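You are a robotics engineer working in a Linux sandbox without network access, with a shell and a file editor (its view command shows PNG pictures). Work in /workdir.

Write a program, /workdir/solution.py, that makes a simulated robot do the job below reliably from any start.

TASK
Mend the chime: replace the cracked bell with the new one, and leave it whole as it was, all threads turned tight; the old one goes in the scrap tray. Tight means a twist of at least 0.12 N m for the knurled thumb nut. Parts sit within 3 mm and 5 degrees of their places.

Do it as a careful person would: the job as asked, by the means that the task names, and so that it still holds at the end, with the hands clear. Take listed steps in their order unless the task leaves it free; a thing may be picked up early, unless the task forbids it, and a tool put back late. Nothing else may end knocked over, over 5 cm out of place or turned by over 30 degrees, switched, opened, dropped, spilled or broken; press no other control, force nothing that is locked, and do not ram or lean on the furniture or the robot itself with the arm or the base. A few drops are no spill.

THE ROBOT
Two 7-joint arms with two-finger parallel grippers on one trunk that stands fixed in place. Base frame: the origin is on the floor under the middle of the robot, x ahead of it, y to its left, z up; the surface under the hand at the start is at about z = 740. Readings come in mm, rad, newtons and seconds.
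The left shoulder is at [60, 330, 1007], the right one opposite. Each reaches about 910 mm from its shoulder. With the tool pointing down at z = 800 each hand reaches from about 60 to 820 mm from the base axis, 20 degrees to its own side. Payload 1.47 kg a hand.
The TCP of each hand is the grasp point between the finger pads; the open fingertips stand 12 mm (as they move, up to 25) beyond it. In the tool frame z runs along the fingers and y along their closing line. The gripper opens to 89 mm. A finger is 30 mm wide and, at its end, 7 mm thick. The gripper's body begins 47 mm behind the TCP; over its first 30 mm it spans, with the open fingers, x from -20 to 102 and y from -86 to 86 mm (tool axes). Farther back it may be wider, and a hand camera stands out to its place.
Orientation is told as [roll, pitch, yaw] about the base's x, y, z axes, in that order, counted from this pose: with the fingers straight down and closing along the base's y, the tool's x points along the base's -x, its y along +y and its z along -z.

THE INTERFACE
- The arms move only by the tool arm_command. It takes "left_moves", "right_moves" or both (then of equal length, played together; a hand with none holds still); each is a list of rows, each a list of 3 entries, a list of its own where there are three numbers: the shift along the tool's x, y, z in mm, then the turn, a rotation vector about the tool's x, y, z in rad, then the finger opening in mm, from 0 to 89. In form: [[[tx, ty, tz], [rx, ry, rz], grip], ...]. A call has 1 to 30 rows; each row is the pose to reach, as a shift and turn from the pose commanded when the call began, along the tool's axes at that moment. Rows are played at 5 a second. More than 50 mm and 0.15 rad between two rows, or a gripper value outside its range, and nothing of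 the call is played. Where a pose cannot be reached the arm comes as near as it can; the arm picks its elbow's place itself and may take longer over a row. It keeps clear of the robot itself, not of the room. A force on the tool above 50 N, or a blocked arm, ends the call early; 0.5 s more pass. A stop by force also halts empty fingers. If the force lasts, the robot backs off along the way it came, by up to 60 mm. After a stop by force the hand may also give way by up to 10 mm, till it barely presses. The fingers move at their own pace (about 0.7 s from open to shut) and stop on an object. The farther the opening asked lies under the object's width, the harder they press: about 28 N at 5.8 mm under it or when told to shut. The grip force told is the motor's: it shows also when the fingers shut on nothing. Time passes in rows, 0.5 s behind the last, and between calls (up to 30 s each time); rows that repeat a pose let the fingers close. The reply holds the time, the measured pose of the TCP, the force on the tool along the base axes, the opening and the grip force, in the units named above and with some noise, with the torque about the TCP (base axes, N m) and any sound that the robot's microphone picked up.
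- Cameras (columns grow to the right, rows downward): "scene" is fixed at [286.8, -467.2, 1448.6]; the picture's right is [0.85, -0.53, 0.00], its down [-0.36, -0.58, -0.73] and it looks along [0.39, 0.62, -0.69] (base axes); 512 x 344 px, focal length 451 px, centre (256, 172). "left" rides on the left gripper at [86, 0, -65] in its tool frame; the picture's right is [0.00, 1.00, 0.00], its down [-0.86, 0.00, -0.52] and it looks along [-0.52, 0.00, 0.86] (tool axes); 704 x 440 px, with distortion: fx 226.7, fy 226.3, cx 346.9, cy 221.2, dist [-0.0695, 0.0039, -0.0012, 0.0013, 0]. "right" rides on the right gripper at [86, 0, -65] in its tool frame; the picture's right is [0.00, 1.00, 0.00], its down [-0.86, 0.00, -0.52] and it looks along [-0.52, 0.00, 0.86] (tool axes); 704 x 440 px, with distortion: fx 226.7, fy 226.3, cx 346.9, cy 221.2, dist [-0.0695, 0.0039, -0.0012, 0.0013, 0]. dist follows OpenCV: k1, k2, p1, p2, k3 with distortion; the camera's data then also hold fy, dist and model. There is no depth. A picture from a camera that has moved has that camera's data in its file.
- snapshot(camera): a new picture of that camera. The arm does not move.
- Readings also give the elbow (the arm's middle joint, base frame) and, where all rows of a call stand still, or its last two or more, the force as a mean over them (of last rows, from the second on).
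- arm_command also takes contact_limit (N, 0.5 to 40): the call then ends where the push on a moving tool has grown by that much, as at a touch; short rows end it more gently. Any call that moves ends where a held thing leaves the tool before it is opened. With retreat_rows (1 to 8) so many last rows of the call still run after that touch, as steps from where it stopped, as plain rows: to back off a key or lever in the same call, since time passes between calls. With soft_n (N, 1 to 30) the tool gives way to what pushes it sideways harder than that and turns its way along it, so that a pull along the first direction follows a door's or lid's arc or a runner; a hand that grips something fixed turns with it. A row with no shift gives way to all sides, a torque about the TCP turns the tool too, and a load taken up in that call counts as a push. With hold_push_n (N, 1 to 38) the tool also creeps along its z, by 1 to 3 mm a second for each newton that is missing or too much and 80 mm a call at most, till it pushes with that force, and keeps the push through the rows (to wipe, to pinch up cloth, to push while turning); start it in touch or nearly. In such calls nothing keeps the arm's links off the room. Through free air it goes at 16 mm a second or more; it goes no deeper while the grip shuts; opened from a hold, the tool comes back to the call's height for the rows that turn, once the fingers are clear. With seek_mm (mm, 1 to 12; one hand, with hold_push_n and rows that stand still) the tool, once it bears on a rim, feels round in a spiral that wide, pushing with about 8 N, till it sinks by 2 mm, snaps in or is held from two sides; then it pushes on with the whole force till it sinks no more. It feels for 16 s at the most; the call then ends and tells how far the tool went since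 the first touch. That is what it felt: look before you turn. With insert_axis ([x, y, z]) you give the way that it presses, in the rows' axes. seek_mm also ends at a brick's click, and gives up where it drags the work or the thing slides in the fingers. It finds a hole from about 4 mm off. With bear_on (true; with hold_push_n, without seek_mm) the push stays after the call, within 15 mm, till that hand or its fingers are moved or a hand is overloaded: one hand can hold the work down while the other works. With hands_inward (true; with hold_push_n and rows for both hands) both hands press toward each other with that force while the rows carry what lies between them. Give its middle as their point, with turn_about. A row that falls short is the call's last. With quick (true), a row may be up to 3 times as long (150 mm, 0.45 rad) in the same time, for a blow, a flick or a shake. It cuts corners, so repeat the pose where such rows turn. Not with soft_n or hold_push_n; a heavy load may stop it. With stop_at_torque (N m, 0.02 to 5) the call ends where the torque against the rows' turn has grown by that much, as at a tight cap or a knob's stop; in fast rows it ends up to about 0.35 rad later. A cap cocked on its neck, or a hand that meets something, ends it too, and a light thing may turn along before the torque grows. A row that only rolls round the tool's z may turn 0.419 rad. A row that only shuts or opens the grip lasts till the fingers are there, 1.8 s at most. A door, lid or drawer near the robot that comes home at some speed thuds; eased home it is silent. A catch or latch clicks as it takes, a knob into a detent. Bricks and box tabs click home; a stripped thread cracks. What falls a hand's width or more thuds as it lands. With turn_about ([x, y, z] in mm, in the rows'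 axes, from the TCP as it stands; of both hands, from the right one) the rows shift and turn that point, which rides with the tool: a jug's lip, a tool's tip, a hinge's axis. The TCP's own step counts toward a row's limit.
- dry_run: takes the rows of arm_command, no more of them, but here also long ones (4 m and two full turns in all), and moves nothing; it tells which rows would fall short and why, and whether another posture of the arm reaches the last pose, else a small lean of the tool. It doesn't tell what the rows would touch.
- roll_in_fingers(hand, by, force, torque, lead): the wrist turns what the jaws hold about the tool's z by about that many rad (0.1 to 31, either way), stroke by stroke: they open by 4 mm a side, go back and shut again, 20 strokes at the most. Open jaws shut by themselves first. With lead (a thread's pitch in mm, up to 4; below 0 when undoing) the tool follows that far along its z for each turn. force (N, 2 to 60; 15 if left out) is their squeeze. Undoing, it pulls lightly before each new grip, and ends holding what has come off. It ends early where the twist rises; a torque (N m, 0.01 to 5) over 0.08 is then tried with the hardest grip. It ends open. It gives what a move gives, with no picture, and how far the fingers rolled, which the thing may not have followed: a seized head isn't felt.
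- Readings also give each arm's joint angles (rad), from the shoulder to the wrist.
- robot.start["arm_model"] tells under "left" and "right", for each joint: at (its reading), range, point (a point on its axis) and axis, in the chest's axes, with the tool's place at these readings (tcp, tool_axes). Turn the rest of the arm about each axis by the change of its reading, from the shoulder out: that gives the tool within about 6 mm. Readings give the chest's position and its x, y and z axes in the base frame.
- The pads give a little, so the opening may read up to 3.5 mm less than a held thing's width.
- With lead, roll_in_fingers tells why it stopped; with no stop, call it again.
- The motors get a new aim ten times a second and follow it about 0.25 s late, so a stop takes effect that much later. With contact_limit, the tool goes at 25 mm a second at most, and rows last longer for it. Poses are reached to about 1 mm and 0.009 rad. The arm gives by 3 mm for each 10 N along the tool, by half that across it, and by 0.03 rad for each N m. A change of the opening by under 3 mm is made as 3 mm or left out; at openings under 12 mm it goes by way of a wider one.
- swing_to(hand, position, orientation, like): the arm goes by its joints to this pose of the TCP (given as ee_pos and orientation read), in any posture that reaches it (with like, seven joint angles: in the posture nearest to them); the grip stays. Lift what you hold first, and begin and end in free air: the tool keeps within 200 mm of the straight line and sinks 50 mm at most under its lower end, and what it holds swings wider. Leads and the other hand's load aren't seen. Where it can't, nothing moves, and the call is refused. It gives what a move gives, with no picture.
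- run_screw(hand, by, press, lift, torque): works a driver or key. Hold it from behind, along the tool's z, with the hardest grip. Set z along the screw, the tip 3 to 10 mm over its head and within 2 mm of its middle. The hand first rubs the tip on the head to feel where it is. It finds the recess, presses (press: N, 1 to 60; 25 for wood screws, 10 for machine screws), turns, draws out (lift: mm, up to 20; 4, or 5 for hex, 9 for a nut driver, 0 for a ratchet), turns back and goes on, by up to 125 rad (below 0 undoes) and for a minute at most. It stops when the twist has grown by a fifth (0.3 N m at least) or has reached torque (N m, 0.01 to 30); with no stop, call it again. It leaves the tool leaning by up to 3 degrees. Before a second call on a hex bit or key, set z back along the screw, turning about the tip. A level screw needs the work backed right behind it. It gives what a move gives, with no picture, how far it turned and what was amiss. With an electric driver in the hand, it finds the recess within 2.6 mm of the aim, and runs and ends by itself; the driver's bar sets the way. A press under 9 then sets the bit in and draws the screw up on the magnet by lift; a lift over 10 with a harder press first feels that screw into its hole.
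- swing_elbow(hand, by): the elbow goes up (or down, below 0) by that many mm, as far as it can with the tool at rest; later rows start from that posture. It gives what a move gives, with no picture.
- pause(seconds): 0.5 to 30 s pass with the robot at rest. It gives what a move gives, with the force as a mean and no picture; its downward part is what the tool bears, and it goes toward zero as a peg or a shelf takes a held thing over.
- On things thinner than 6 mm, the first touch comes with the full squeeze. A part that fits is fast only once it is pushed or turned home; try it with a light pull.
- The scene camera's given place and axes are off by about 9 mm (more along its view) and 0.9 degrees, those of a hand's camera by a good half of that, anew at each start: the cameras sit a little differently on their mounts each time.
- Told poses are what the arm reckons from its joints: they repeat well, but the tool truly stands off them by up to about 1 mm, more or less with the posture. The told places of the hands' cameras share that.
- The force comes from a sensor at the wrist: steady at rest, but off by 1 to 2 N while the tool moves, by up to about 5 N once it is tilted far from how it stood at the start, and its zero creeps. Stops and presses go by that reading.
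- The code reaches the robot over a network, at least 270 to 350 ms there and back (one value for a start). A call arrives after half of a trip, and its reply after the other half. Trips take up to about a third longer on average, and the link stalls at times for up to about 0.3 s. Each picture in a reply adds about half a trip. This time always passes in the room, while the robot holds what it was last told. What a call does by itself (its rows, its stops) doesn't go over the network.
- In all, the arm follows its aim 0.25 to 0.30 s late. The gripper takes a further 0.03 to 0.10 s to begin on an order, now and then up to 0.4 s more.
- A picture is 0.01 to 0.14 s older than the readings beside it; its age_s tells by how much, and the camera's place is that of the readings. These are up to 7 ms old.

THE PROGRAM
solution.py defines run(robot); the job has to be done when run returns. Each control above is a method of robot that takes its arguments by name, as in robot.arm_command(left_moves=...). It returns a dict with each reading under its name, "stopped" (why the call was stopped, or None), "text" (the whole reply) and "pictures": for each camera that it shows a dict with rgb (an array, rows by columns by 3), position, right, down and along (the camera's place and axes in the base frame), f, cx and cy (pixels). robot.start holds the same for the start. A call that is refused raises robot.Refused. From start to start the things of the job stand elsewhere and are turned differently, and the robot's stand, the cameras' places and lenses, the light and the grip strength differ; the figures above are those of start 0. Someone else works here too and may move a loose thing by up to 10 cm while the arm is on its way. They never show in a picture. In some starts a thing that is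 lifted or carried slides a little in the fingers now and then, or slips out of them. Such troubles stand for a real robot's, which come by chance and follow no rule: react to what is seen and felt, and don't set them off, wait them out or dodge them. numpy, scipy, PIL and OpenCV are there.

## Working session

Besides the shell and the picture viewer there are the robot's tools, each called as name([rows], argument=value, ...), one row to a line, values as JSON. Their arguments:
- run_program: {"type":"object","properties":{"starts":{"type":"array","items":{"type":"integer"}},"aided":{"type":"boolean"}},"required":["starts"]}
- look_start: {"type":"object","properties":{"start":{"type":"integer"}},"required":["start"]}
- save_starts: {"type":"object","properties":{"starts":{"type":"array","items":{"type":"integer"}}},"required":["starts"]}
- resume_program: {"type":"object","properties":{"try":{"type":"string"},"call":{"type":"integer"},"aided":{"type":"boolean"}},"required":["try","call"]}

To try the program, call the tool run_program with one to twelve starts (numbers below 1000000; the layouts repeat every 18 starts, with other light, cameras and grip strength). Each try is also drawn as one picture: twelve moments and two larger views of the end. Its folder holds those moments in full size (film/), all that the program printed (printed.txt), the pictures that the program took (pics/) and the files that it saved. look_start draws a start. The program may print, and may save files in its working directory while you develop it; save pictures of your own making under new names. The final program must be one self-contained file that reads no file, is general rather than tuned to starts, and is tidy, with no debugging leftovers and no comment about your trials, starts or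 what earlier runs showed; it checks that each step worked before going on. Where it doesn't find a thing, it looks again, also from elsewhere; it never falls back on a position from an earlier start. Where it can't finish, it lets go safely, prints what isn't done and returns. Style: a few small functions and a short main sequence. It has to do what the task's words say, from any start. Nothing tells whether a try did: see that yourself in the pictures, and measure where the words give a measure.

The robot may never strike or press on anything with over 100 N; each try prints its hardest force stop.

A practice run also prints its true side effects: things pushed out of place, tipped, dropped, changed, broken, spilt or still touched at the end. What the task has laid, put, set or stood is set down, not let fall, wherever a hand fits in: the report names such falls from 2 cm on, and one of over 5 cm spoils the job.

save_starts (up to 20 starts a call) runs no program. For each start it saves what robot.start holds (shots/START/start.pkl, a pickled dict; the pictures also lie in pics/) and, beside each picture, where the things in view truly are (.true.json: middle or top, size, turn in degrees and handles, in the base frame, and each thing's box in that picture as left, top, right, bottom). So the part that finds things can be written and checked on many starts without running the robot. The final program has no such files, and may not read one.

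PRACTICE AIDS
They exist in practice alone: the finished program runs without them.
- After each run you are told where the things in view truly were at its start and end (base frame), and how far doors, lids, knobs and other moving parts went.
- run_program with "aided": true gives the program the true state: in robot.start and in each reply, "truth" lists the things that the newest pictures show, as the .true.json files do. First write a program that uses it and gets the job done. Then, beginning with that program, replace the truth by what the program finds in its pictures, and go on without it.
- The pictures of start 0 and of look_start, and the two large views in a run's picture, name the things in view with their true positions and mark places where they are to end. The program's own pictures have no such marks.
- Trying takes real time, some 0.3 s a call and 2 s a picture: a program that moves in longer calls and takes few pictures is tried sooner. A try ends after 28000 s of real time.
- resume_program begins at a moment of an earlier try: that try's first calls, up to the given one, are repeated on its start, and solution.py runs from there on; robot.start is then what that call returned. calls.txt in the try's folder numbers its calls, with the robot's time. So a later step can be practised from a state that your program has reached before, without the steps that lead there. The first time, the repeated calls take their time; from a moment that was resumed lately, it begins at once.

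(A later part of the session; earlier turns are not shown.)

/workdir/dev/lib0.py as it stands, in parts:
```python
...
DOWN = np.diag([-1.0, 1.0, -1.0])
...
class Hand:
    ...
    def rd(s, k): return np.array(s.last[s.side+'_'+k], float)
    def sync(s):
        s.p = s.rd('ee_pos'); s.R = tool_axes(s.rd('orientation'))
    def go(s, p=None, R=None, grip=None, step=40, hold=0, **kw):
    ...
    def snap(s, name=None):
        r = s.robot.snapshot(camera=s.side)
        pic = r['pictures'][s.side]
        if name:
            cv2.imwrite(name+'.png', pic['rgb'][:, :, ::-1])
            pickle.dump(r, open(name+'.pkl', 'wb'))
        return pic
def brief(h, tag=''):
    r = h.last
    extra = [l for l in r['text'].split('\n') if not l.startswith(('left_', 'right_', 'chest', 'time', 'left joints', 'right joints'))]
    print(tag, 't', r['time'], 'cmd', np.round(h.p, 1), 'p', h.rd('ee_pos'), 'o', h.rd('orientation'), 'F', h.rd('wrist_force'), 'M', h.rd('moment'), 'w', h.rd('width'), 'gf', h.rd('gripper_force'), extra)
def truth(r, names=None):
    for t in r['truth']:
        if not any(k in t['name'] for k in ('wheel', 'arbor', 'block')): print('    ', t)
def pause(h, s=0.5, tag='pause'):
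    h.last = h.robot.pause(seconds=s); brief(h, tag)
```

run_program(starts=[0], aided=true)

```text
start 0: the program ran to its end; ended at 113 s after 38 calls; force stops 0; side effects: none; picture: runs/003_start0/film.png
truly, at the start (base frame, mm): largest bell middle [620.0, 40.0, 773.0], turned -90.0 degrees; second largest bell middle [620.0, 40.0, 797.0], turned -90.0 degrees; middle bell middle [620.0, 40.0, 821.0], turned -90.0 degrees; new bell middle [571.0, -157.0, 751.0], turned -23.0 degrees; smallest bell middle [620.0, 40.0, 869.0], turned -90.0 degrees; knurled thumb nut middle [620.0, 40.0, 893.0], turned -90.0 degrees; cracked bell middle [620.0, 40.0, 845.0], turned -90.0 degrees; scrap top [680.0, 260.0, 744.0], turned -90.0 degrees; fly arbor middle [493.0, -348.0, 777.0], turned -90.0 degrees; bell stand middle [620.0, 40.0, 820.0], turned -90.0 degrees; pin wheel middle [555.0, -383.0, 777.0], turned -90.0 degrees; warning wheel middle [493.0, -418.0, 777.0], turned -90.0 degrees; strike train block middle [525.0, -405.0, 748.0], turned -90.0 degrees
truly, at the end (base frame, mm): largest bell middle [620.0, 40.0, 773.0], turned -90.0 degrees; second largest bell middle [620.0, 40.0, 797.0], turned -90.0 degrees; middle bell middle [620.0, 40.0, 821.0], turned -90.0 degrees; new bell middle [571.0, -157.0, 751.0], turned -23.0 degrees; smallest bell middle [620.0, 40.0, 869.0], turned -89.0 degrees; red fibre collet middle [620.0, 40.0, 883.0], turned -89.0 degrees; knurled thumb nut middle [620.0, 40.0, 895.0], turned -123.0 degrees; cracked bell middle [620.0, 40.0, 845.0], turned -90.0 degrees; scrap top [680.0, 260.0, 744.0], turned -90.0 degrees; bell stand middle [620.0, 40.0, 820.0], turned -90.0 degrees; scrap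 tray middle [680.0, 260.0, 752.0], turned -90.0 degrees; chime leaflet middle [907.0, 37.0, 873.0], turned -92.0 degrees; fly arbor middle [493.0, -348.0, 777.0], turned -90.0 degrees; pin wheel middle [555.0, -383.0, 777.0], turned -90.0 degrees; warning wheel middle [493.0, -418.0, 777.0], turned -90.0 degrees; strike train block middle [525.0, -405.0, 748.0], turned -90.0 degrees
rce: [-0.07, -0.05, 0.14]
right_moment: [0.01, -0.02, 0.0]
right_width: 88.8
right_gripper_force: 0.1
right_joint angles: [0.625, -0.12, -0.11, 1.92, -0.014, 1.34, -2.623]
right_elbow: [77.0, -325.1, 1304.2]
chest position: [0.0, -0.1, 1007.2]
chest axes: [[1.0, 0.0, 0.0], [0.0, 1.0, 0.0], [0.0, 0.0, 1.0]]
fingers rolled: -12.008
strokes: 5
dict_keys(['stopped', 'text', 'time', 'left_ee_pos', 'left_orientation', 'left_wrist_force', 'left_mean force', 'left_moment', 'left_width', 'left_gripper_force', 'left_joint angles', 'left_elbow', 'right_ee_pos', 'right_orientation', 'right_wrist_force', 'right_mean force', 'right_moment', 'right_width', 'right_gripper_force', 'right_joint angles', 'right_elbow', 'chest position', 'chest axes', 'fingers rolled', 'strokes', 'truth', 'pictures'])
     {'name': 'largest bell', 'centre': [620.0, 40.0, 773.0], 'size': [76.0, 76.0, 28.0], 'yaw': -90.0, 'tilt': 0, 'foot_top_z': [759.0, 787.0]}
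     {'name': 'second largest bell', 'centre': [620.0, 40.0, 797.0], 'size': [69.0, 69.0, 25.0], 'yaw': -90.0, 'tilt': 0, 'foot_top_z': [785.0, 810.0]}
     {'name': 'middle bell', 'centre': [620.0, 40.0, 821.0], 'size': [62.0, 62.0, 23.0], 'yaw': -90.0, 'tilt': 0, 'foot_top_z': [810.0, 833.0]}
     {'name': 'new bell', 'centre': [571.0, -157.0, 751.0], 'size': [55.0, 55.0, 21.0], 'yaw': -23.0, 'tilt': 0, 'foot_top_z': [740.0, 761.0]}
     {'name': 'smallest bell', 'centre': [620.0, 40.0, 869.0], 'size': [48.0, 48.0, 19.0], 'yaw': -89.0, 'tilt': 0, 'foot_top_z': [860.0, 879.0]}
     {'name': 'red fibre collet', 'centre': [620.0, 40.0, 883.0], 'size': [18.0, 18.0, 8.0], 'yaw': -89.0, 'tilt': 0, 'foot_top_z': [879.0, 887.0]}
     {'name': 'knurled thumb nut', 'centre': [620.0, 40.0, 895.0], 'size': [26.0, 26.0, 13.0], 'yaw': -123.0, 'tilt': 0, 'foot_top_z': [888.0, 901.0]}
     {'name': 'cracked bell', 'centre': [620.0, 40.0, 845.0], 'size': [55.0, 55.0, 21.0], 'yaw': -90.0, 'tilt': 0, 'foot_top_z': [835.0, 856.0]}
     {'name': 'scrap', 'top': [680.0, 260.0, 744.0], 'size': [124.0, 104.0], 'yaw': -90.0}
     {'name': 'bell stand', 'centre': [620.0, 40.0, 820.0], 'size': [110.0, 110.0, 160.0], 'yaw': -90.0, 'tilt': 0, 'foot_top_z': [740.0, 900.0]}
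     {'name': 'scrap tray', 'centre': [680.0, 260.0, 752.0], 'size': [130.0, 110.0, 24.0], 'yaw': -90.0, 'tilt': 0, 'foot_top_z': [740.0, 764.0]}
     {'name': 'chime leaflet', 'centre': [907.0, 37.0, 873.0], 'size': [420.0, 193.0, 265.0], 'yaw': -92.0, 'tilt': 0, 'foot_top_z': [740.0, 1005.0]}
```

```bash
cd /workdir; head -50 runs/003_start0/printed.txt | cut -c1-330; cat > dev/mont.py <<'EOF'
import sys,cv2,numpy as np,glob
# usage: mont.py dir cols scale x0,y0,x1,y1 names...
d=sys.argv[1]; cols=int(sys.argv[2]); sc=float(sys.argv[3]); box=[int(v) for v in sys.argv[4].split(',')]
fs=[]
for n in sys.argv[5:]: fs+=sorted(glob.glob(f'{d}/{n}.png'))
ims=[]
for f in fs:
    i=cv2.imread(f)
    if i.shape[1]==704: i=cv2.rotate(i,cv2.ROTATE_180)
    else: i=cv2.resize(i,(704,440))
    i=cv2.resize(i[box[1]:box[3],box[0]:box[2]],None,fx=sc,fy=sc,interpolation=cv2.INTER_CUBIC)
    cv2.putText(i,'/'.join(f.split('/')[-1:])[:-4],(3,14),0,0.5,(0,255,255),1); ims.append(i)
while len(ims)%cols: ims.append(ims[0]*0)
cv2.imwrite('/workdir/v/a.png',np.vstack([np.hstack(ims[k:k+cols]) for k in range(0,len(ims),cols)]))
EOF
python3 dev/mont.py runs/003_start0 2 2.5 220,20,500,260 'b*'
```

```text
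 t 2.5 cmd [520. 170. 900.] p [520.3 170.4 900.5] o [0.    0.002 0.   ] F [ 0.7 -0.1  0.3] M [0.01 0.1  0.01] w 88.8 gf 0.2 []
pause t 3.8 cmd [520. 170. 900.] p [519.8 170.9 900.1] o [ 0.     0.    -0.002] F [ 0.  -0.2 -0.1] M [0.02 0.   0.  ] w 88.8 gf 0.1 []
pause t 5.1 cmd [520. 170. 900.] p [519.8 170.9 900.1] o [ 0.     0.    -0.002] F [ 0.2  0.1 -0.1] M [-0.02  0.04  0.  ] w 88.8 gf 0.0 []
pause t 6.4 cmd [520. 170. 900.] p [519.8 170.9 900.1] o [ 0.     0.    -0.002] F [ 0.2 -0.1  0.2] M [0.01 0.03 0.  ] w 88.8 gf 0.1 []
w89 t 8.8 cmd [520. 170. 772.] p [519.9 171.  771.8] o [ 0.     0.    -0.002] F [0.  0.  0.5] M [-0.02  0.    0.  ] w 88.8 gf 0.2 []
STOPPED stopped in row 12 (left hand): the force on the tool changed by as much as was asked; the commanded pose now lies on the row's line, as far along as the tool got
touch t 12.1 cmd [520.3 170.6 752.3] p [520.3 170.6 752.3] o [ 0.     0.    -0.002] F [0.2 0.  0.5] M [-0.01  0.03  0.  ] w 88.8 gf 0.3 ["stopped in row 12 (left hand): the force on the tool changed by as much as was asked; the commanded pose now lies on the row's line, as far along as the tool got"]
pause t 13.4 cmd [520.3 170.6 752.3] p [520.2 170.6 752.3] o [ 0.     0.    -0.002] F [0.3 0.3 0.4] M [-0.05  0.06  0.  ] w 88.8 gf 0.4 []
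w70 t 15.2 cmd [520. 170. 772.] p [519.2 170.  771.9] o [ 0.     0.    -0.002] F [ 0.  -0.3 -0.4] M [ 0.04  0.   -0.01] w 69.6 gf 0.0 []
STOPPED stopped in row 9 (left hand): the force on the tool changed by as much as was asked; the commanded pose now lies on the row's line, as far along as the tool got
touch t 17.8 cmd [519.2 170.1 758.6] p [519.2 170.1 758.6] o [ 0.     0.    -0.002] F [0.1 0.1 0.5] M [-0.04 -0.03  0.01] w 70.0 gf 0.1 ["stopped in row 9 (left hand): the force on the tool changed by as much as was asked; the commanded pose now lies on the row's line, as far along as the tool got"]
pause t 19.1 cmd [519.2 170.1 758.6] p [519.2 170.1 758.6] o [ 0.     0.    -0.002] F [0.  0.3 0.2] M [-0.05  0.01  0.  ] w 70.0 gf 0.7 []
w55 t 20.9 cmd [520. 170. 772.] p [520.6 170.2 772.2] o [0.    0.    0.007] F [-0.3 -0.3  0.1] M [ 0.04 -0.04 -0.01] w 55.2 gf 0.1 []
STOPPED stopped in row 8 (left hand): the force on the tool changed by as much as was asked; the commanded pose now lies on the row's line, as far along as the tool got
touch t 23.2 cmd [520.9 169.8 762.1] p [520.9 169.8 762.1] o [0.    0.    0.007] F [ 0.3 -0.2  0.2] M [0.01 0.04 0.  ] w 55.2 gf 0.1 ["stopped in row 8 (left hand): the force on the tool changed by as much as was asked; the commanded pose now lies on the row's line, as far along as the tool got"]
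pause t 24.5 cmd [520.9 169.8 762.1] p [520.8 169.9 762.1] o [0.    0.    0.007] F [ 0.4 -0.5  0. ] M [0.06 0.07 0.  ] w 55.2 gf 0.0 []
w48 t 26.4 cmd [520. 170. 772.] p [519.6 170.5 771.9] o [ 0.     0.    -0.002] F [0.  0.  0.2] M [ 0.   -0.01  0.01] w 48.0 gf 0.0 []
STOPPED stopped in row 7 (left hand): the force on the tool changed by as much as was asked; the commanded pose now lies on the row's line, as far along as the tool got
touch t 28.5 cmd [519.9 170.2 763.2] p [519.9 170.2 763.2] o [ 0.     0.    -0.002] F [ 0.1 -0.4  0.5] M [0.06 0.01 0.  ] w 48.0 gf 0.0 ["stopped in row 7 (left hand): the force on the tool changed by as much as was asked; the commanded pose now lies on the row's line, as far along as the tool got"]
pause t 29.8 cmd [519.9 170.2 763.2] p [519.8 170.3 763.2] o [ 0.     0.    -0.002] F [ 0.3 -0.3  0.4] M [0.03 0.04 0.  ] w 48.0 gf 0.0 []
w26 t 31.6 cmd [520. 170. 772.] p [519.6 170.  771.7] o [ 0.     0.002 -0.002] F [ 0.  -0.2  0. ] M [0.02 0.   0.  ] w 26.0 gf 0.1 []
STOPPED stopped in row 6 (left hand): the force on the tool changed by as much as was asked; the commanded pose now lies on the row's line, as far along as the tool got
touch t 33.7 cmd [519.7 169.9 765.1] p [519.7 169.9 765.1] o [ 0.     0.002 -0.002] F [-0.1  0.   0.1] M [-0.02 -0.01  0.  ] w 26.0 gf 0.2 ["stopped in row 6 (left hand): the force on the tool changed by as much as was asked; the commanded pose now lies on the row's line, as far along as the tool got"]
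pause t 35.0 cmd [519.7 169.9 765.1] p [519.6 170.  765.1] o [0.    0.002 0.   ] F [0.1 0.  0.4] M [-0.03  0.02  0.01] w 26.0 gf 0.1 []
w18 t 36.8 cmd [520. 170. 772.] p [519.6 170.1 771.9] o [0.    0.002 0.   ] F [ 0.   0.2 -0.1] M [-0.03  0.    0.  ] w 18.0 gf 0.0 []
STOPPED stopped in row 6 (left hand): the force on the tool changed by as much as was asked; the commanded pose now lies on the row's line, as far along as the tool got
touch t 38.7 cmd [519.7 169.8 765.2] p [519.7 169.8 765.2] o [ 0.     0.002 -0.002] F [0.4 0.  0.2] M [0.   0.04 0.  ] w 18.0 gf 0.0 ["stopped in row 6 (left hand): the force on the tool changed by as much as was asked; the commanded pose now lies on the row's line, as far along as the tool got"]
pause t 40.0 cmd [519.7 169.8 765.2] p [519.6 169.8 765.2] o [0.    0.002 0.   ] F [ 0.1 -0.2  0.3] M [0.02 0.01 0.  ] w 18.0 gf 0.0 []
w12 t 41.8 cmd [520. 170. 772.] p [519.9 169.7 771.8] o [0. 0. 0.] F [ 0.2  0.  -0.3] M [0.   0.02 0.  ] w 12.4 gf 0.1 []
STOPPED stopped in row 6 (left hand): the force on the tool changed by as much as was asked; the commanded pose now lies on the row's line, as far along as the tool got
touch t 43.8 cmd [519.8 169.7 765.2] p [519.8 169.7 765.2] o [ 0.     0.002 -0.002] F [0.2 0.1 0.4] M [-0.03  0.02  0.01] w 12.4 gf 0.0 ["stopped in row 6 (left hand): the force on the tool changed by as much as was asked; the commanded pose now lies on the row's line, as far along as the tool got"]
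pause t 45.1 cmd [519.8 169.7 765.2] p [519.7 169.7 765.2] o [ 0.     0.002 -0.002] F [ 0.  -0.1  0.2] M [0.01 0.01 0.01] w 12.4 gf 0.1 []
w0 t 46.9 cmd [520. 170. 772.] p [520.3 170.7 771.7] o [-0.005 -0.007  0.007] F [ 0.3  0.2 -0.3] M [-0.04  0.04  0.  ] w 0.0 gf 20.1 []
STOPPED stopped in row 6 (left hand): the force on the tool changed by as much as was asked; the commanded pose now lies on the row's line, as far along as the tool got
touch t 48.9 cmd [520.7 170.5 764.5] p [520.7 170.5 764.5] o [-0.005 -0.005  0.007] F [0.  0.1 0.4] M [-0.01 -0.01  0.01] w 0.0 gf 20.2 ["stopped in row 6 (left hand): the force on the tool changed by as much as was asked; the commanded pose now lies on the row's line, as far along as the tool got"]
pause t 50.2 cmd [520.7 170.5 764.5] p [520.5 170.6 764.5] o [-0.005 -0.007  0.007] F [-0.3 -0.2  0.2] M [ 0.04 -0.01  0.01] w 0.0 gf 19.9 []
 t 52.1 cmd [520. 170. 960.] p [519.5 168.9 959.9] o [ 0.004 -0.005 -0.002] F [ 0.2 -0.2 -0.4] M [0.01 0.03 0.  ] w 44.8 gf 0.0 []
 t 54.3 cmd [620.  40. 960.] p [619.6  38.7 959. ] o [0.005 0.    0.   ] F [-0.1  0.4  0.1] M [-0.07 -0.02  0.  ] w 44.8 gf 0.0 []
 t 56.4 cmd [620.  40. 912.] p [618.8  38.8 911.6] o [0.005 0.    0.   ] F [-0.2  0.2  0.2] M [-0.05 -0.03  0.  ] w 44.8 gf 0.1 []
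 t 58.7 cmd [620.  40. 912.] p [619.   39.2 912. ] o [0.005 0.002 0.   ] F [-3.3  2.3  0.9] M [-0.06  0.01  0.  ] w 26.0 gf 24.5 []
time: 111.8
left_ee_pos: [619.5, 39.6, 913.6]
left_orientation: [-0.018, -0.005, 2.576]
left_wrist_force: [-0.2, 0.4, -0.3]
left_mean force: [-0.1, 0.12, -0.29]
left_moment: [-0.06, -0.02, 0.0]
left_width: 38.8
left_gripper_force: 0.1
left_joint angles: [0.524, 0.602, -0.054, 1.36, 0.014, 1.185, -0.091]
left_elbow: [242.0, 228.1, 1219.1]
```

View /workdir/v/a.png

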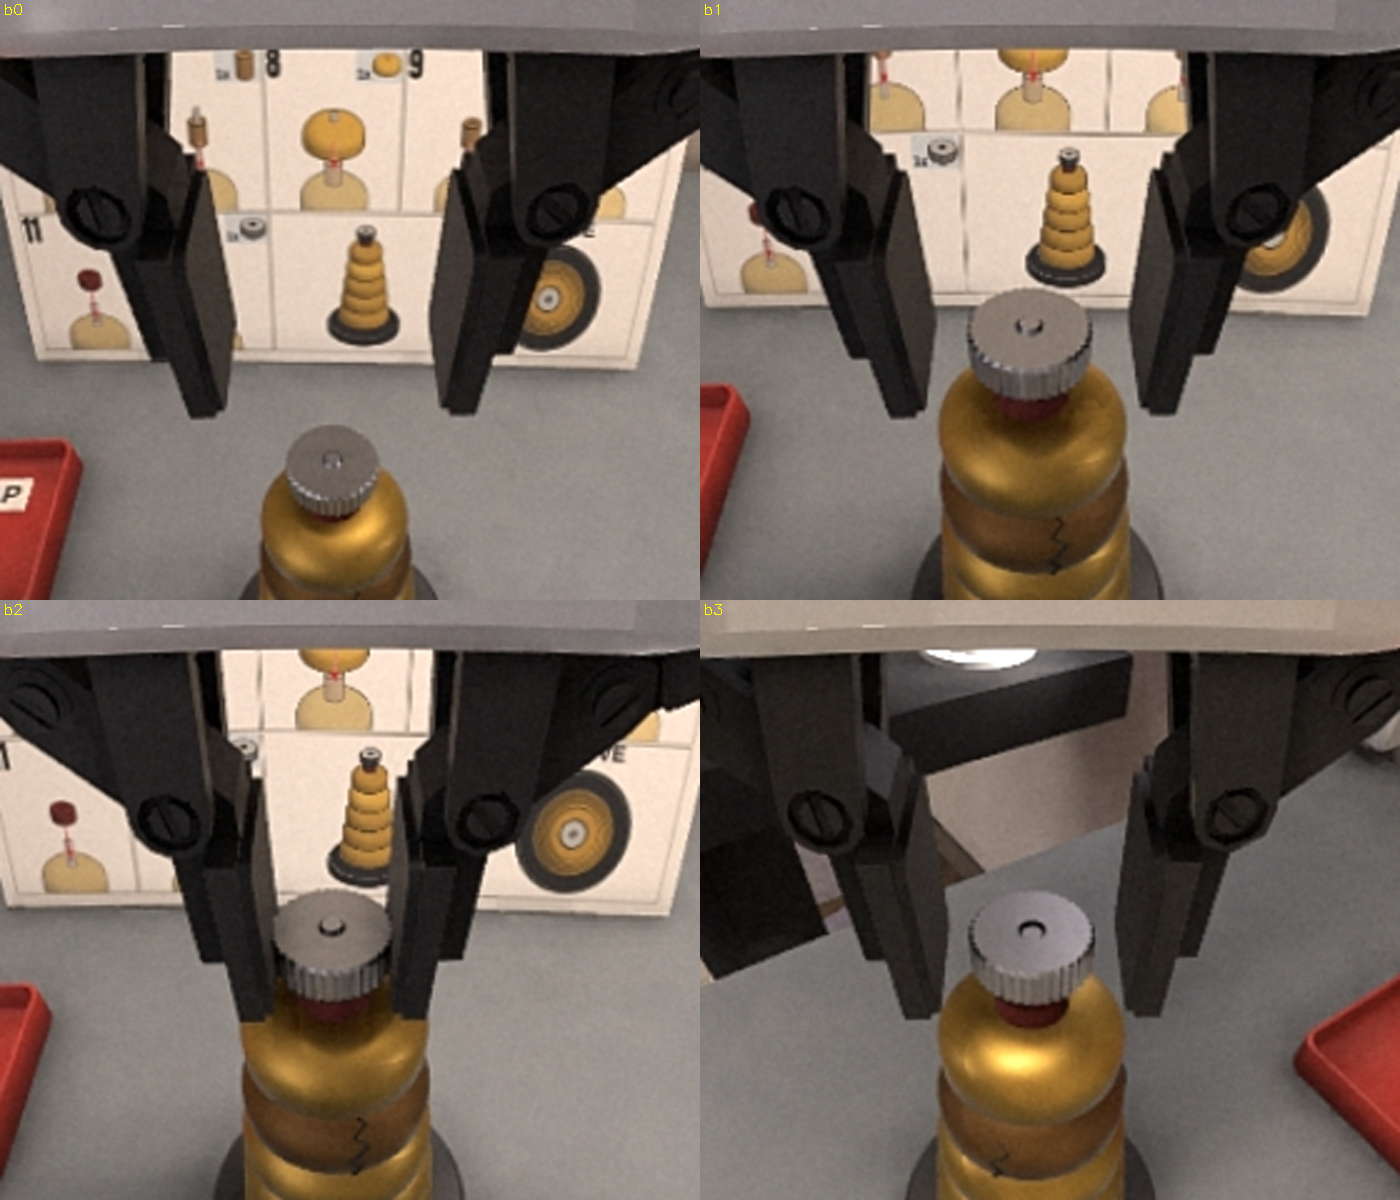

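```bash
cd /workdir; cat dev/lib0.py > solution.py; cat >> solution.py <<'EOF'
def tip(w): return np.interp(w, [0, 12, 26, 48, 55, 70, 89], [24.5, 25.2, 25.1, 23.2, 22.1, 18.6, 12.3])
def run(robot):
    h = Hand(robot, 'left')
    for k in range(4):
        h.last = robot.roll_in_fingers(hand='left', by=-31, lead=-0.8, force=15); h.sync(); brief(h)
        h.grip = h.rd('width')
        h.snap(f'c{k}'); truth(robot.snapshot(camera='scene'))
        if h.rd('gripper_force') > 3: break
EOF
```

```text
(no output)
```

resume_program(try="003_start0", call=38, aided=true)

```text
start 0: the program ran to its end; ended at 239 s after 6 calls; force stops 0; side effects: wn nut is still touched; picture: runs/004_start0/film.png
truly, at the start (base frame, mm): largest bell middle [620.0, 40.0, 773.0], turned -90.0 degrees; second largest bell middle [620.0, 40.0, 797.0], turned -90.0 degrees; middle bell middle [620.0, 40.0, 821.0], turned -90.0 degrees; new bell middle [571.0, -157.0, 751.0], turned -23.0 degrees; smallest bell middle [620.0, 40.0, 869.0], turned -90.0 degrees; knurled thumb nut middle [620.0, 40.0, 893.0], turned -90.0 degrees; cracked bell middle [620.0, 40.0, 845.0], turned -90.0 degrees; scrap top [680.0, 260.0, 744.0], turned -90.0 degrees; fly arbor middle [493.0, -348.0, 777.0], turned -90.0 degrees; bell stand middle [620.0, 40.0, 820.0], turned -90.0 degrees; pin wheel middle [555.0, -383.0, 777.0], turned -90.0 degrees; warning wheel middle [493.0, -418.0, 777.0], turned -90.0 degrees; strike train block middle [525.0, -405.0, 748.0], turned -90.0 degrees
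truly, at the end (base frame, mm): largest bell middle [620.0, 40.0, 773.0], turned -90.0 degrees; second largest bell middle [620.0, 40.0, 797.0], turned -90.0 degrees; middle bell middle [620.0, 40.0, 821.0], turned -90.0 degrees; new bell middle [571.0, -157.0, 751.0], turned -23.0 degrees; smallest bell middle [620.0, 40.0, 869.0], turned -89.0 degrees; red fibre collet middle [620.0, 40.0, 883.0], turned -89.0 degrees; knurled thumb nut middle [620.0, 40.0, 904.0], turned 45.0 degrees; cracked bell middle [620.0, 40.0, 845.0], turned -90.0 degrees; scrap top [680.0, 260.0, 744.0], turned -90.0 degrees; bell stand middle [620.0, 40.0, 820.0], turned -90.0 degrees; scrap tray middle [680.0, 260.0, 752.0], turned -90.0 degrees; chime leaflet middle [907.0, 37.0, 873.0], turned -92.0 degrees; fly arbor middle [493.0, -348.0, 777.0], turned -90.0 degrees; pin wheel middle [555.0, -383.0, 777.0], turned -90.0 degrees; warning wheel middle [493.0, -418.0, 777.0], turned -90.0 degrees; strike train block middle [525.0, -405.0, 748.0], turned -90.0 degrees
ot_top_z': [835.0, 856.0]}
     {'name': 'scrap', 'top': [680.0, 260.0, 744.0], 'size': [124.0, 104.0], 'yaw': -90.0}
     {'name': 'bell stand', 'centre': [620.0, 40.0, 820.0], 'size': [110.0, 110.0, 160.0], 'yaw': -90.0, 'tilt': 0, 'foot_top_z': [740.0, 900.0]}
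     {'name': 'scrap tray', 'centre': [680.0, 260.0, 752.0], 'size': [130.0, 110.0, 24.0], 'yaw': -90.0, 'tilt': 0, 'foot_top_z': [740.0, 764.0]}
     {'name': 'chime leaflet', 'centre': [907.0, 37.0, 873.0], 'size': [420.0, 193.0, 265.0], 'yaw': -92.0, 'tilt': 0, 'foot_top_z': [740.0, 1005.0]}
 t 238.0 cmd [620.2  39.7 921.7] p [620.2  39.7 921.7] o [-0.01   0.005 -0.74 ] F [-0.3  0.1 -0.7] M [-0.01 -0.04  0.  ] w 25.6 gf 28.1 ['fingers rolled: -12.392', 'strokes: 5', 'stopped: it has come off its thread and is still held']
     {'name': 'largest bell', 'centre': [620.0, 40.0, 773.0], 'size': [76.0, 76.0, 28.0], 'yaw': -90.0, 'tilt': 0, 'foot_top_z': [759.0, 787.0]}
     {'name': 'second largest bell', 'centre': [620.0, 40.0, 797.0], 'size': [69.0, 69.0, 25.0], 'yaw': -90.0, 'tilt': 0, 'foot_top_z': [785.0, 810.0]}
     {'name': 'middle bell', 'centre': [620.0, 40.0, 821.0], 'size': [62.0, 62.0, 23.0], 'yaw': -90.0, 'tilt': 0, 'foot_top_z': [810.0, 833.0]}
     {'name': 'new bell', 'centre': [571.0, -157.0, 751.0], 'size': [55.0, 55.0, 21.0], 'yaw': -23.0, 'tilt': 0, 'foot_top_z': [740.0, 761.0]}
     {'name': 'smallest bell', 'centre': [620.0, 40.0, 869.0], 'size': [48.0, 48.0, 19.0], 'yaw': -89.0, 'tilt': 0, 'foot_top_z': [860.0, 879.0]}
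     {'name': 'red fibre collet', 'centre': [620.0, 40.0, 883.0], 'size': [18.0, 18.0, 8.0], 'yaw': -89.0, 'tilt': 0, 'foot_top_z': [879.0, 887.0]}
     {'name': 'knurled thumb nut', 'centre': [620.0, 40.0, 904.0], 'size': [26.0, 26.0, 13.0], 'yaw': 45.0, 'tilt': 1, 'foot_top_z': [897.0, 911.0]}
     {'name': 'cracked bell', 'centre': [620.0, 40.0, 845.0], 'size': [55.0, 55.0, 21.0], 'yaw': -90.0, 'tilt': 0, 'foot_top_z': [835.0, 856.0]}
     {'name': 'scrap', 'top': [680.0, 260.0, 744.0], 'size': [124.0, 104.0], 'yaw': -90.0}
     {'name': 'bell stand', 'centre': [620.0, 40.0, 820.0], 'size': [110.0, 110.0, 160.0], 'yaw': -90.0, 'tilt': 0, 'foot_top_z': [740.0, 900.0]}
     {'name': 'scrap tray', 'centre': [680.0, 260.0, 752.0], 'size': [130.0, 110.0, 24.0], 'yaw': -90.0, 'tilt': 0, 'foot_top_z': [740.0, 764.0]}
     {'name': 'chime leaflet', 'centre': [907.0, 37.0, 873.0], 'size': [420.0, 193.0, 265.0], 'yaw': -92.0, 'tilt': 0, 'foot_top_z': [740.0, 1005.0]}
```

```bash
cd /workdir; grep -E "^ t|nut" runs/004_start0/printed.txt | cut -c1-330; cat runs/004_start0/calls.txt | tail -8; python3 dev/mont.py runs/004_start0 2 2.5 220,20,500,260 'c*'
```

```text
 t 178.9 cmd [620.4  39.4 915.2] p [620.4  39.4 915.2] o [-0.002  0.013 -0.557] F [-0.4  0.3 -0.2] M [-0.05 -0.05  0.  ] w 38.8 gf 0.1 ['fingers rolled: -15.708', 'strokes: 6']
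     {'name': 'knurled thumb nut', 'centre': [620.0, 40.0, 897.0], 'size': [26.0, 26.0, 13.0], 'yaw': 56.0, 'tilt': 0, 'foot_top_z': [891.0, 904.0]}
 t 238.0 cmd [620.2  39.7 921.7] p [620.2  39.7 921.7] o [-0.01   0.005 -0.74 ] F [-0.3  0.1 -0.7] M [-0.01 -0.04  0.  ] w 25.6 gf 28.1 ['fingers rolled: -12.392', 'strokes: 5', 'stopped: it has come off its thread and is still held']
     {'name': 'knurled thumb nut', 'centre': [620.0, 40.0, 904.0], 'size': [26.0, 26.0, 13.0], 'yaw': 45.0, 'tilt': 1, 'foot_top_z': [897.0, 911.0]}
37 112.0 s snapshot
38 112.5 s snapshot
39 178.9 s roll_in_fingers
40 179.2 s snapshot
41 179.7 s snapshot
42 238.0 s roll_in_fingers
43 238.3 s snapshot
44 238.8 s snapshot
```

View /workdir/v/a.png

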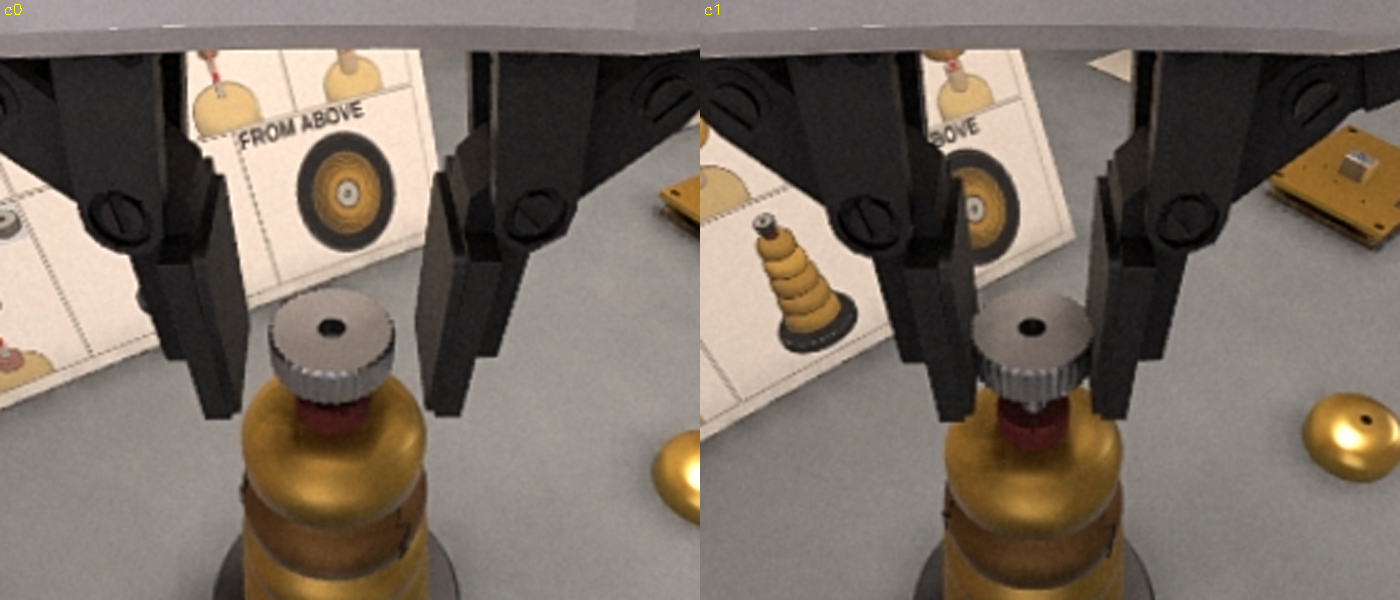

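```bash
cd /workdir; cat >> dev/lib0.py <<'EOF'
def tip(w): return float(np.interp(w, [0, 12, 26, 48, 55, 70, 89], [24.5, 25.2, 25.1, 23.2, 22.1, 18.6, 12.3]))
def truth1(robot, keys):
    r = robot.snapshot(camera='left')
    for t in r['truth']:
        if any(k in t['name'] for k in keys): print('    ', t)
EOF
cat dev/lib0.py > solution.py; cat >> solution.py <<'EOF'
def put(h, xy, z, w, name):
    h.go([h.p[0], h.p[1], 940]); brief(h, 'up'); pause(h); h.snap(name+'_up')
    h.go([xy[0], xy[1], 940], DOWN)
    h.go([xy[0], xy[1], z+8], hold=2); brief(h, 'above')
    h.go([xy[0], xy[1], z-6], step=1, contact_limit=3); brief(h, 'down'); h.snap(name+'_down')
    h.go(grip=w+14, hold=2); brief(h, 'open')
    h.go([xy[0], xy[1], 940]); h.snap(name+'_left')
def run(robot):
    h = Hand(robot, 'left'); h.grip = 0
    put(h, (520, 170), 765, 26, 'd0nut')
    h.go([620, 40, 940], grip=34, hold=2); h.snap('d1col_a')
    h.go([620, 40, 879.5+25.2], hold=2); brief(h); h.snap('d1col_b')
    h.go(grip=0, hold=3); brief(h, 'grip')
    put(h, (520, 90), 765, 18, 'd1col')
    h.go([620, 40, 940], grip=64, hold=2); h.snap('d2sb_a')
    h.go([620, 40, 860+23.2], hold=2); brief(h); h.snap('d2sb_b')
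    h.go(grip=0, hold=3); brief(h, 'grip')
    put(h, (520, 250), 763, 48, 'd2sb')
    h.go([620, 40, 940], grip=34, hold=2); h.snap('d3sp_a')
    h.go([600, 40, 910], hold=2); h.snap('d3sp_b')
    truth(robot.snapshot(camera='left'))
EOF
```

```text
(no output)
```

resume_program(try="004_start0", call=44, aided=true)

```text
start 0: the program ran to its end; ended at 304 s after 45 calls; force stops 0; side effects: none; picture: runs/005_start0/film.png
truly, at the start (base frame, mm): largest bell middle [620.0, 40.0, 773.0], turned -90.0 degrees; second largest bell middle [620.0, 40.0, 797.0], turned -90.0 degrees; middle bell middle [620.0, 40.0, 821.0], turned -90.0 degrees; new bell middle [571.0, -157.0, 751.0], turned -23.0 degrees; smallest bell middle [620.0, 40.0, 869.0], turned -90.0 degrees; knurled thumb nut middle [620.0, 40.0, 893.0], turned -90.0 degrees; cracked bell middle [620.0, 40.0, 845.0], turned -90.0 degrees; scrap top [680.0, 260.0, 744.0], turned -90.0 degrees; fly arbor middle [493.0, -348.0, 777.0], turned -90.0 degrees; bell stand middle [620.0, 40.0, 820.0], turned -90.0 degrees; pin wheel middle [555.0, -383.0, 777.0], turned -90.0 degrees; warning wheel middle [493.0, -418.0, 777.0], turned -90.0 degrees; strike train block middle [525.0, -405.0, 748.0], turned -90.0 degrees
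truly, at the end (base frame, mm): largest bell middle [620.0, 40.0, 773.0], turned -90.0 degrees; second largest bell middle [620.0, 40.0, 797.0], turned -90.0 degrees; middle bell middle [620.0, 40.0, 821.0], turned -90.0 degrees; new bell middle [571.0, -157.0, 751.0], turned -23.0 degrees; boxwood spacer middle [620.0, 40.0, 866.0], turned -90.0 degrees; smallest bell middle [520.0, 250.0, 749.0], turned -90.0 degrees; red fibre collet middle [520.0, 90.0, 744.0], turned -89.0 degrees; knurled thumb nut middle [519.0, 170.0, 746.0], turned 87.0 degrees; cracked bell middle [620.0, 40.0, 845.0], turned -90.0 degrees; scrap top [680.0, 260.0, 744.0], turned -90.0 degrees; bell stand middle [620.0, 40.0, 820.0], turned -90.0 degrees; scrap tray middle [680.0, 260.0, 752.0], turned -90.0 degrees; chime leaflet middle [907.0, 37.0, 873.0], turned -92.0 degrees; fly arbor middle [493.0, -348.0, 777.0], turned -90.0 degrees; pin wheel middle [555.0, -383.0, 777.0], turned -90.0 degrees; warning wheel middle [493.0, -418.0, 777.0], turned -90.0 degrees
05  0.  ] w 48.0 gf 27.6 []
STOPPED stopped in row 11 (left hand): the force on the tool changed by as much as was asked; the commanded pose now lies on the row's line, as far along as the tool got
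down t 294.0 cmd [519.7 250.4 763.8] p [519.7 250.4 763.8] o [-0.004  0.002  0.002] F [-0.2  0.5  0.2] M [-0.12 -0.01  0.  ] w 48.0 gf 28.0 ["stopped in row 11 (left hand): the force on the tool changed by as much as was asked; the commanded pose now lies on the row's line, as far along as the tool got"]
open t 296.1 cmd [519.7 250.4 763.8] p [519.6 250.3 763.8] o [-0.004  0.002  0.002] F [-0.3  0.2 -0.3] M [-0.02 -0.04  0.01] w 62.4 gf 0.1 []
     {'name': 'largest bell', 'centre': [620.0, 40.0, 773.0], 'size': [76.0, 76.0, 28.0], 'yaw': -90.0, 'tilt': 0, 'foot_top_z': [759.0, 787.0]}
     {'name': 'second largest bell', 'centre': [620.0, 40.0, 797.0], 'size': [69.0, 69.0, 25.0], 'yaw': -90.0, 'tilt': 0, 'foot_top_z': [785.0, 810.0]}
     {'name': 'middle bell', 'centre': [620.0, 40.0, 821.0], 'size': [62.0, 62.0, 23.0], 'yaw': -90.0, 'tilt': 0, 'foot_top_z': [810.0, 833.0]}
     {'name': 'new bell', 'centre': [571.0, -157.0, 751.0], 'size': [55.0, 55.0, 21.0], 'yaw': -23.0, 'tilt': 0, 'foot_top_z': [740.0, 761.0]}
     {'name': 'boxwood spacer', 'centre': [620.0, 40.0, 866.0], 'size': [16.0, 16.0, 20.0], 'yaw': -90.0, 'tilt': 0, 'foot_top_z': [856.0, 876.0]}
     {'name': 'smallest bell', 'centre': [520.0, 250.0, 749.0], 'size': [48.0, 48.0, 19.0], 'yaw': -90.0, 'tilt': 0, 'foot_top_z': [740.0, 759.0]}
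     {'name': 'red fibre collet', 'centre': [520.0, 90.0, 744.0], 'size': [18.0, 18.0, 8.0], 'yaw': -89.0, 'tilt': 0, 'foot_top_z': [740.0, 748.0]}
     {'name': 'knurled thumb nut', 'centre': [519.0, 170.0, 746.0], 'size': [26.0, 26.0, 13.0], 'yaw': 87.0, 'tilt': 0, 'foot_top_z': [740.0, 753.0]}
     {'name': 'cracked bell', 'centre': [620.0, 40.0, 845.0], 'size': [55.0, 55.0, 21.0], 'yaw': -90.0, 'tilt': 0, 'foot_top_z': [835.0, 856.0]}
     {'name': 'scrap', 'top': [680.0, 260.0, 744.0], 'size': [124.0, 104.0], 'yaw': -90.0}
     {'name': 'bell stand', 'centre': [620.0, 40.0, 820.0], 'size': [110.0, 110.0, 160.0], 'yaw': -90.0, 'tilt': 0, 'foot_top_z': [740.0, 900.0]}
     {'name': 'scrap tray', 'centre': [680.0, 260.0, 752.0], 'size': [130.0, 110.0, 24.0], 'yaw': -90.0, 'tilt': 0, 'foot_top_z': [740.0, 764.0]}
     {'name': 'chime leaflet', 'centre': [907.0, 37.0, 873.0], 'size': [420.0, 193.0, 265.0], 'yaw': -92.0, 'tilt': 0, 'foot_top_z': [740.0, 1005.0]}
```

```bash
cd /workdir; grep -vE "^STOPPED|^   " runs/005_start0/printed.txt | cut -c1-170; python3 dev/mont.py runs/005_start0 4 2 230,70,480,290 'd*'
```

```text
up t 239.9 cmd [620.4  39.6 940. ] p [619.9  40.  939.1] o [-0.01   0.007 -0.738] F [-0.2  0.  -1. ] M [ 0.01 -0.02  0.  ] w 25.6 gf 28.0 []
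pause t 241.2 cmd [620.4  39.6 940. ] p [620.1  39.5 940.4] o [-0.011  0.006 -0.74 ] F [-0.2 -0.1 -0.5] M [ 0.01 -0.02  0.  ] w 25.6 gf 28.0 []
above t 246.0 cmd [520. 170. 773.] p [519.1 169.8 772.9] o [-0.002 -0.004  0.001] F [-0.1  0.1 -0.7] M [-0.01 -0.01  0.01] w 25.6 gf 28.0 []
down t 248.9 cmd [519.7 169.9 765.1] p [519.7 169.9 765.1] o [ 0.    -0.002  0.002] F [-0.3  0.3 -0.1] M [-0.01 -0.05  0.  ] w 25.6 gf 27.8 ["stopped in row 11 (left hand
open t 251.0 cmd [519.7 169.9 765.1] p [519.6 169.9 765.1] o [ 0.    -0.002  0.002] F [-0.5  0.2  0. ] M [-0.03 -0.07  0.01] w 39.6 gf 0.0 []
 t 259.2 cmd [620.   40.  904.7] p [620.3  40.3 904.5] o [0.002 0.002 0.   ] F [-0.6  0.3  0.2] M [-0.05 -0.07  0.  ] w 33.5 gf 0.1 []
grip t 261.7 cmd [620.   40.  904.7] p [620.1  39.3 904.7] o [0.002 0.002 0.   ] F [-0.1  0.4  0.1] M [-0.03  0.01  0.  ] w 18.0 gf 27.5 []
up t 263.5 cmd [620.  40. 940.] p [620.6  41.1 939.8] o [0.002 0.    0.   ] F [-0.4 -0.1 -0.1] M [ 0.01 -0.05  0.  ] w 18.0 gf 28.2 []
pause t 264.8 cmd [620.  40. 940.] p [620.8  41.1 939.6] o [0.002 0.    0.   ] F [-0.4  0.3 -0.3] M [-0.05 -0.05  0.  ] w 18.0 gf 27.7 []
above t 269.8 cmd [520.  90. 773.] p [520.1  89.8 772.6] o [0.002 0.    0.   ] F [-0.4  0.3  0. ] M [-0.04 -0.04  0.  ] w 18.0 gf 28.3 []
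down t 272.8 cmd [520.3  89.5 765.7] p [520.3  89.5 765.7] o [0.002 0.002 0.   ] F [-0.4  0.3  0.5] M [-0.02 -0.02  0.01] w 18.0 gf 27.7 ["stopped in row 11 (left hand): 
open t 274.9 cmd [520.3  89.5 765.7] p [520.3  89.4 765.7] o [0.002 0.002 0.   ] F [-0.4  0.3 -0.3] M [-0.05 -0.05  0.  ] w 32.0 gf 0.0 []
 t 281.1 cmd [620.   40.  883.2] p [619.8  40.6 883.6] o [0.002 0.002 0.   ] F [-0.5  0.3 -0.2] M [-0.04 -0.06  0.01] w 64.0 gf 0.0 []
grip t 283.6 cmd [620.   40.  883.2] p [619.8  40.4 883.7] o [0.002 0.002 0.   ] F [-0.3  0.1  0.1] M [-0.04 -0.03  0.  ] w 48.0 gf 28.0 []
up t 285.0 cmd [620.  40. 940.] p [619.6  41.2 939.6] o [0.002 0.002 0.   ] F [-0.2  0.2 -0.8] M [-0.02 -0.03  0.01] w 48.0 gf 27.0 []
pause t 286.3 cmd [620.  40. 940.] p [619.4  40.8 939.9] o [0.002 0.002 0.   ] F [-0.5  0.1 -0.6] M [-0.02 -0.07  0.01] w 48.0 gf 27.6 []
above t 291.1 cmd [520. 250. 771.] p [519.1 250.5 770.2] o [-0.002  0.002  0.002] F [-0.4  0.2 -1. ] M [-0.05 -0.05  0.  ] w 48.0 gf 27.6 []
down t 294.0 cmd [519.7 250.4 763.8] p [519.7 250.4 763.8] o [-0.004  0.002  0.002] F [-0.2  0.5  0.2] M [-0.12 -0.01  0.  ] w 48.0 gf 28.0 ["stopped in row 11 (left hand
open t 296.1 cmd [519.7 250.4 763.8] p [519.6 250.3 763.8] o [-0.004  0.002  0.002] F [-0.3  0.2 -0.3] M [-0.02 -0.04  0.01] w 62.4 gf 0.1 []
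```

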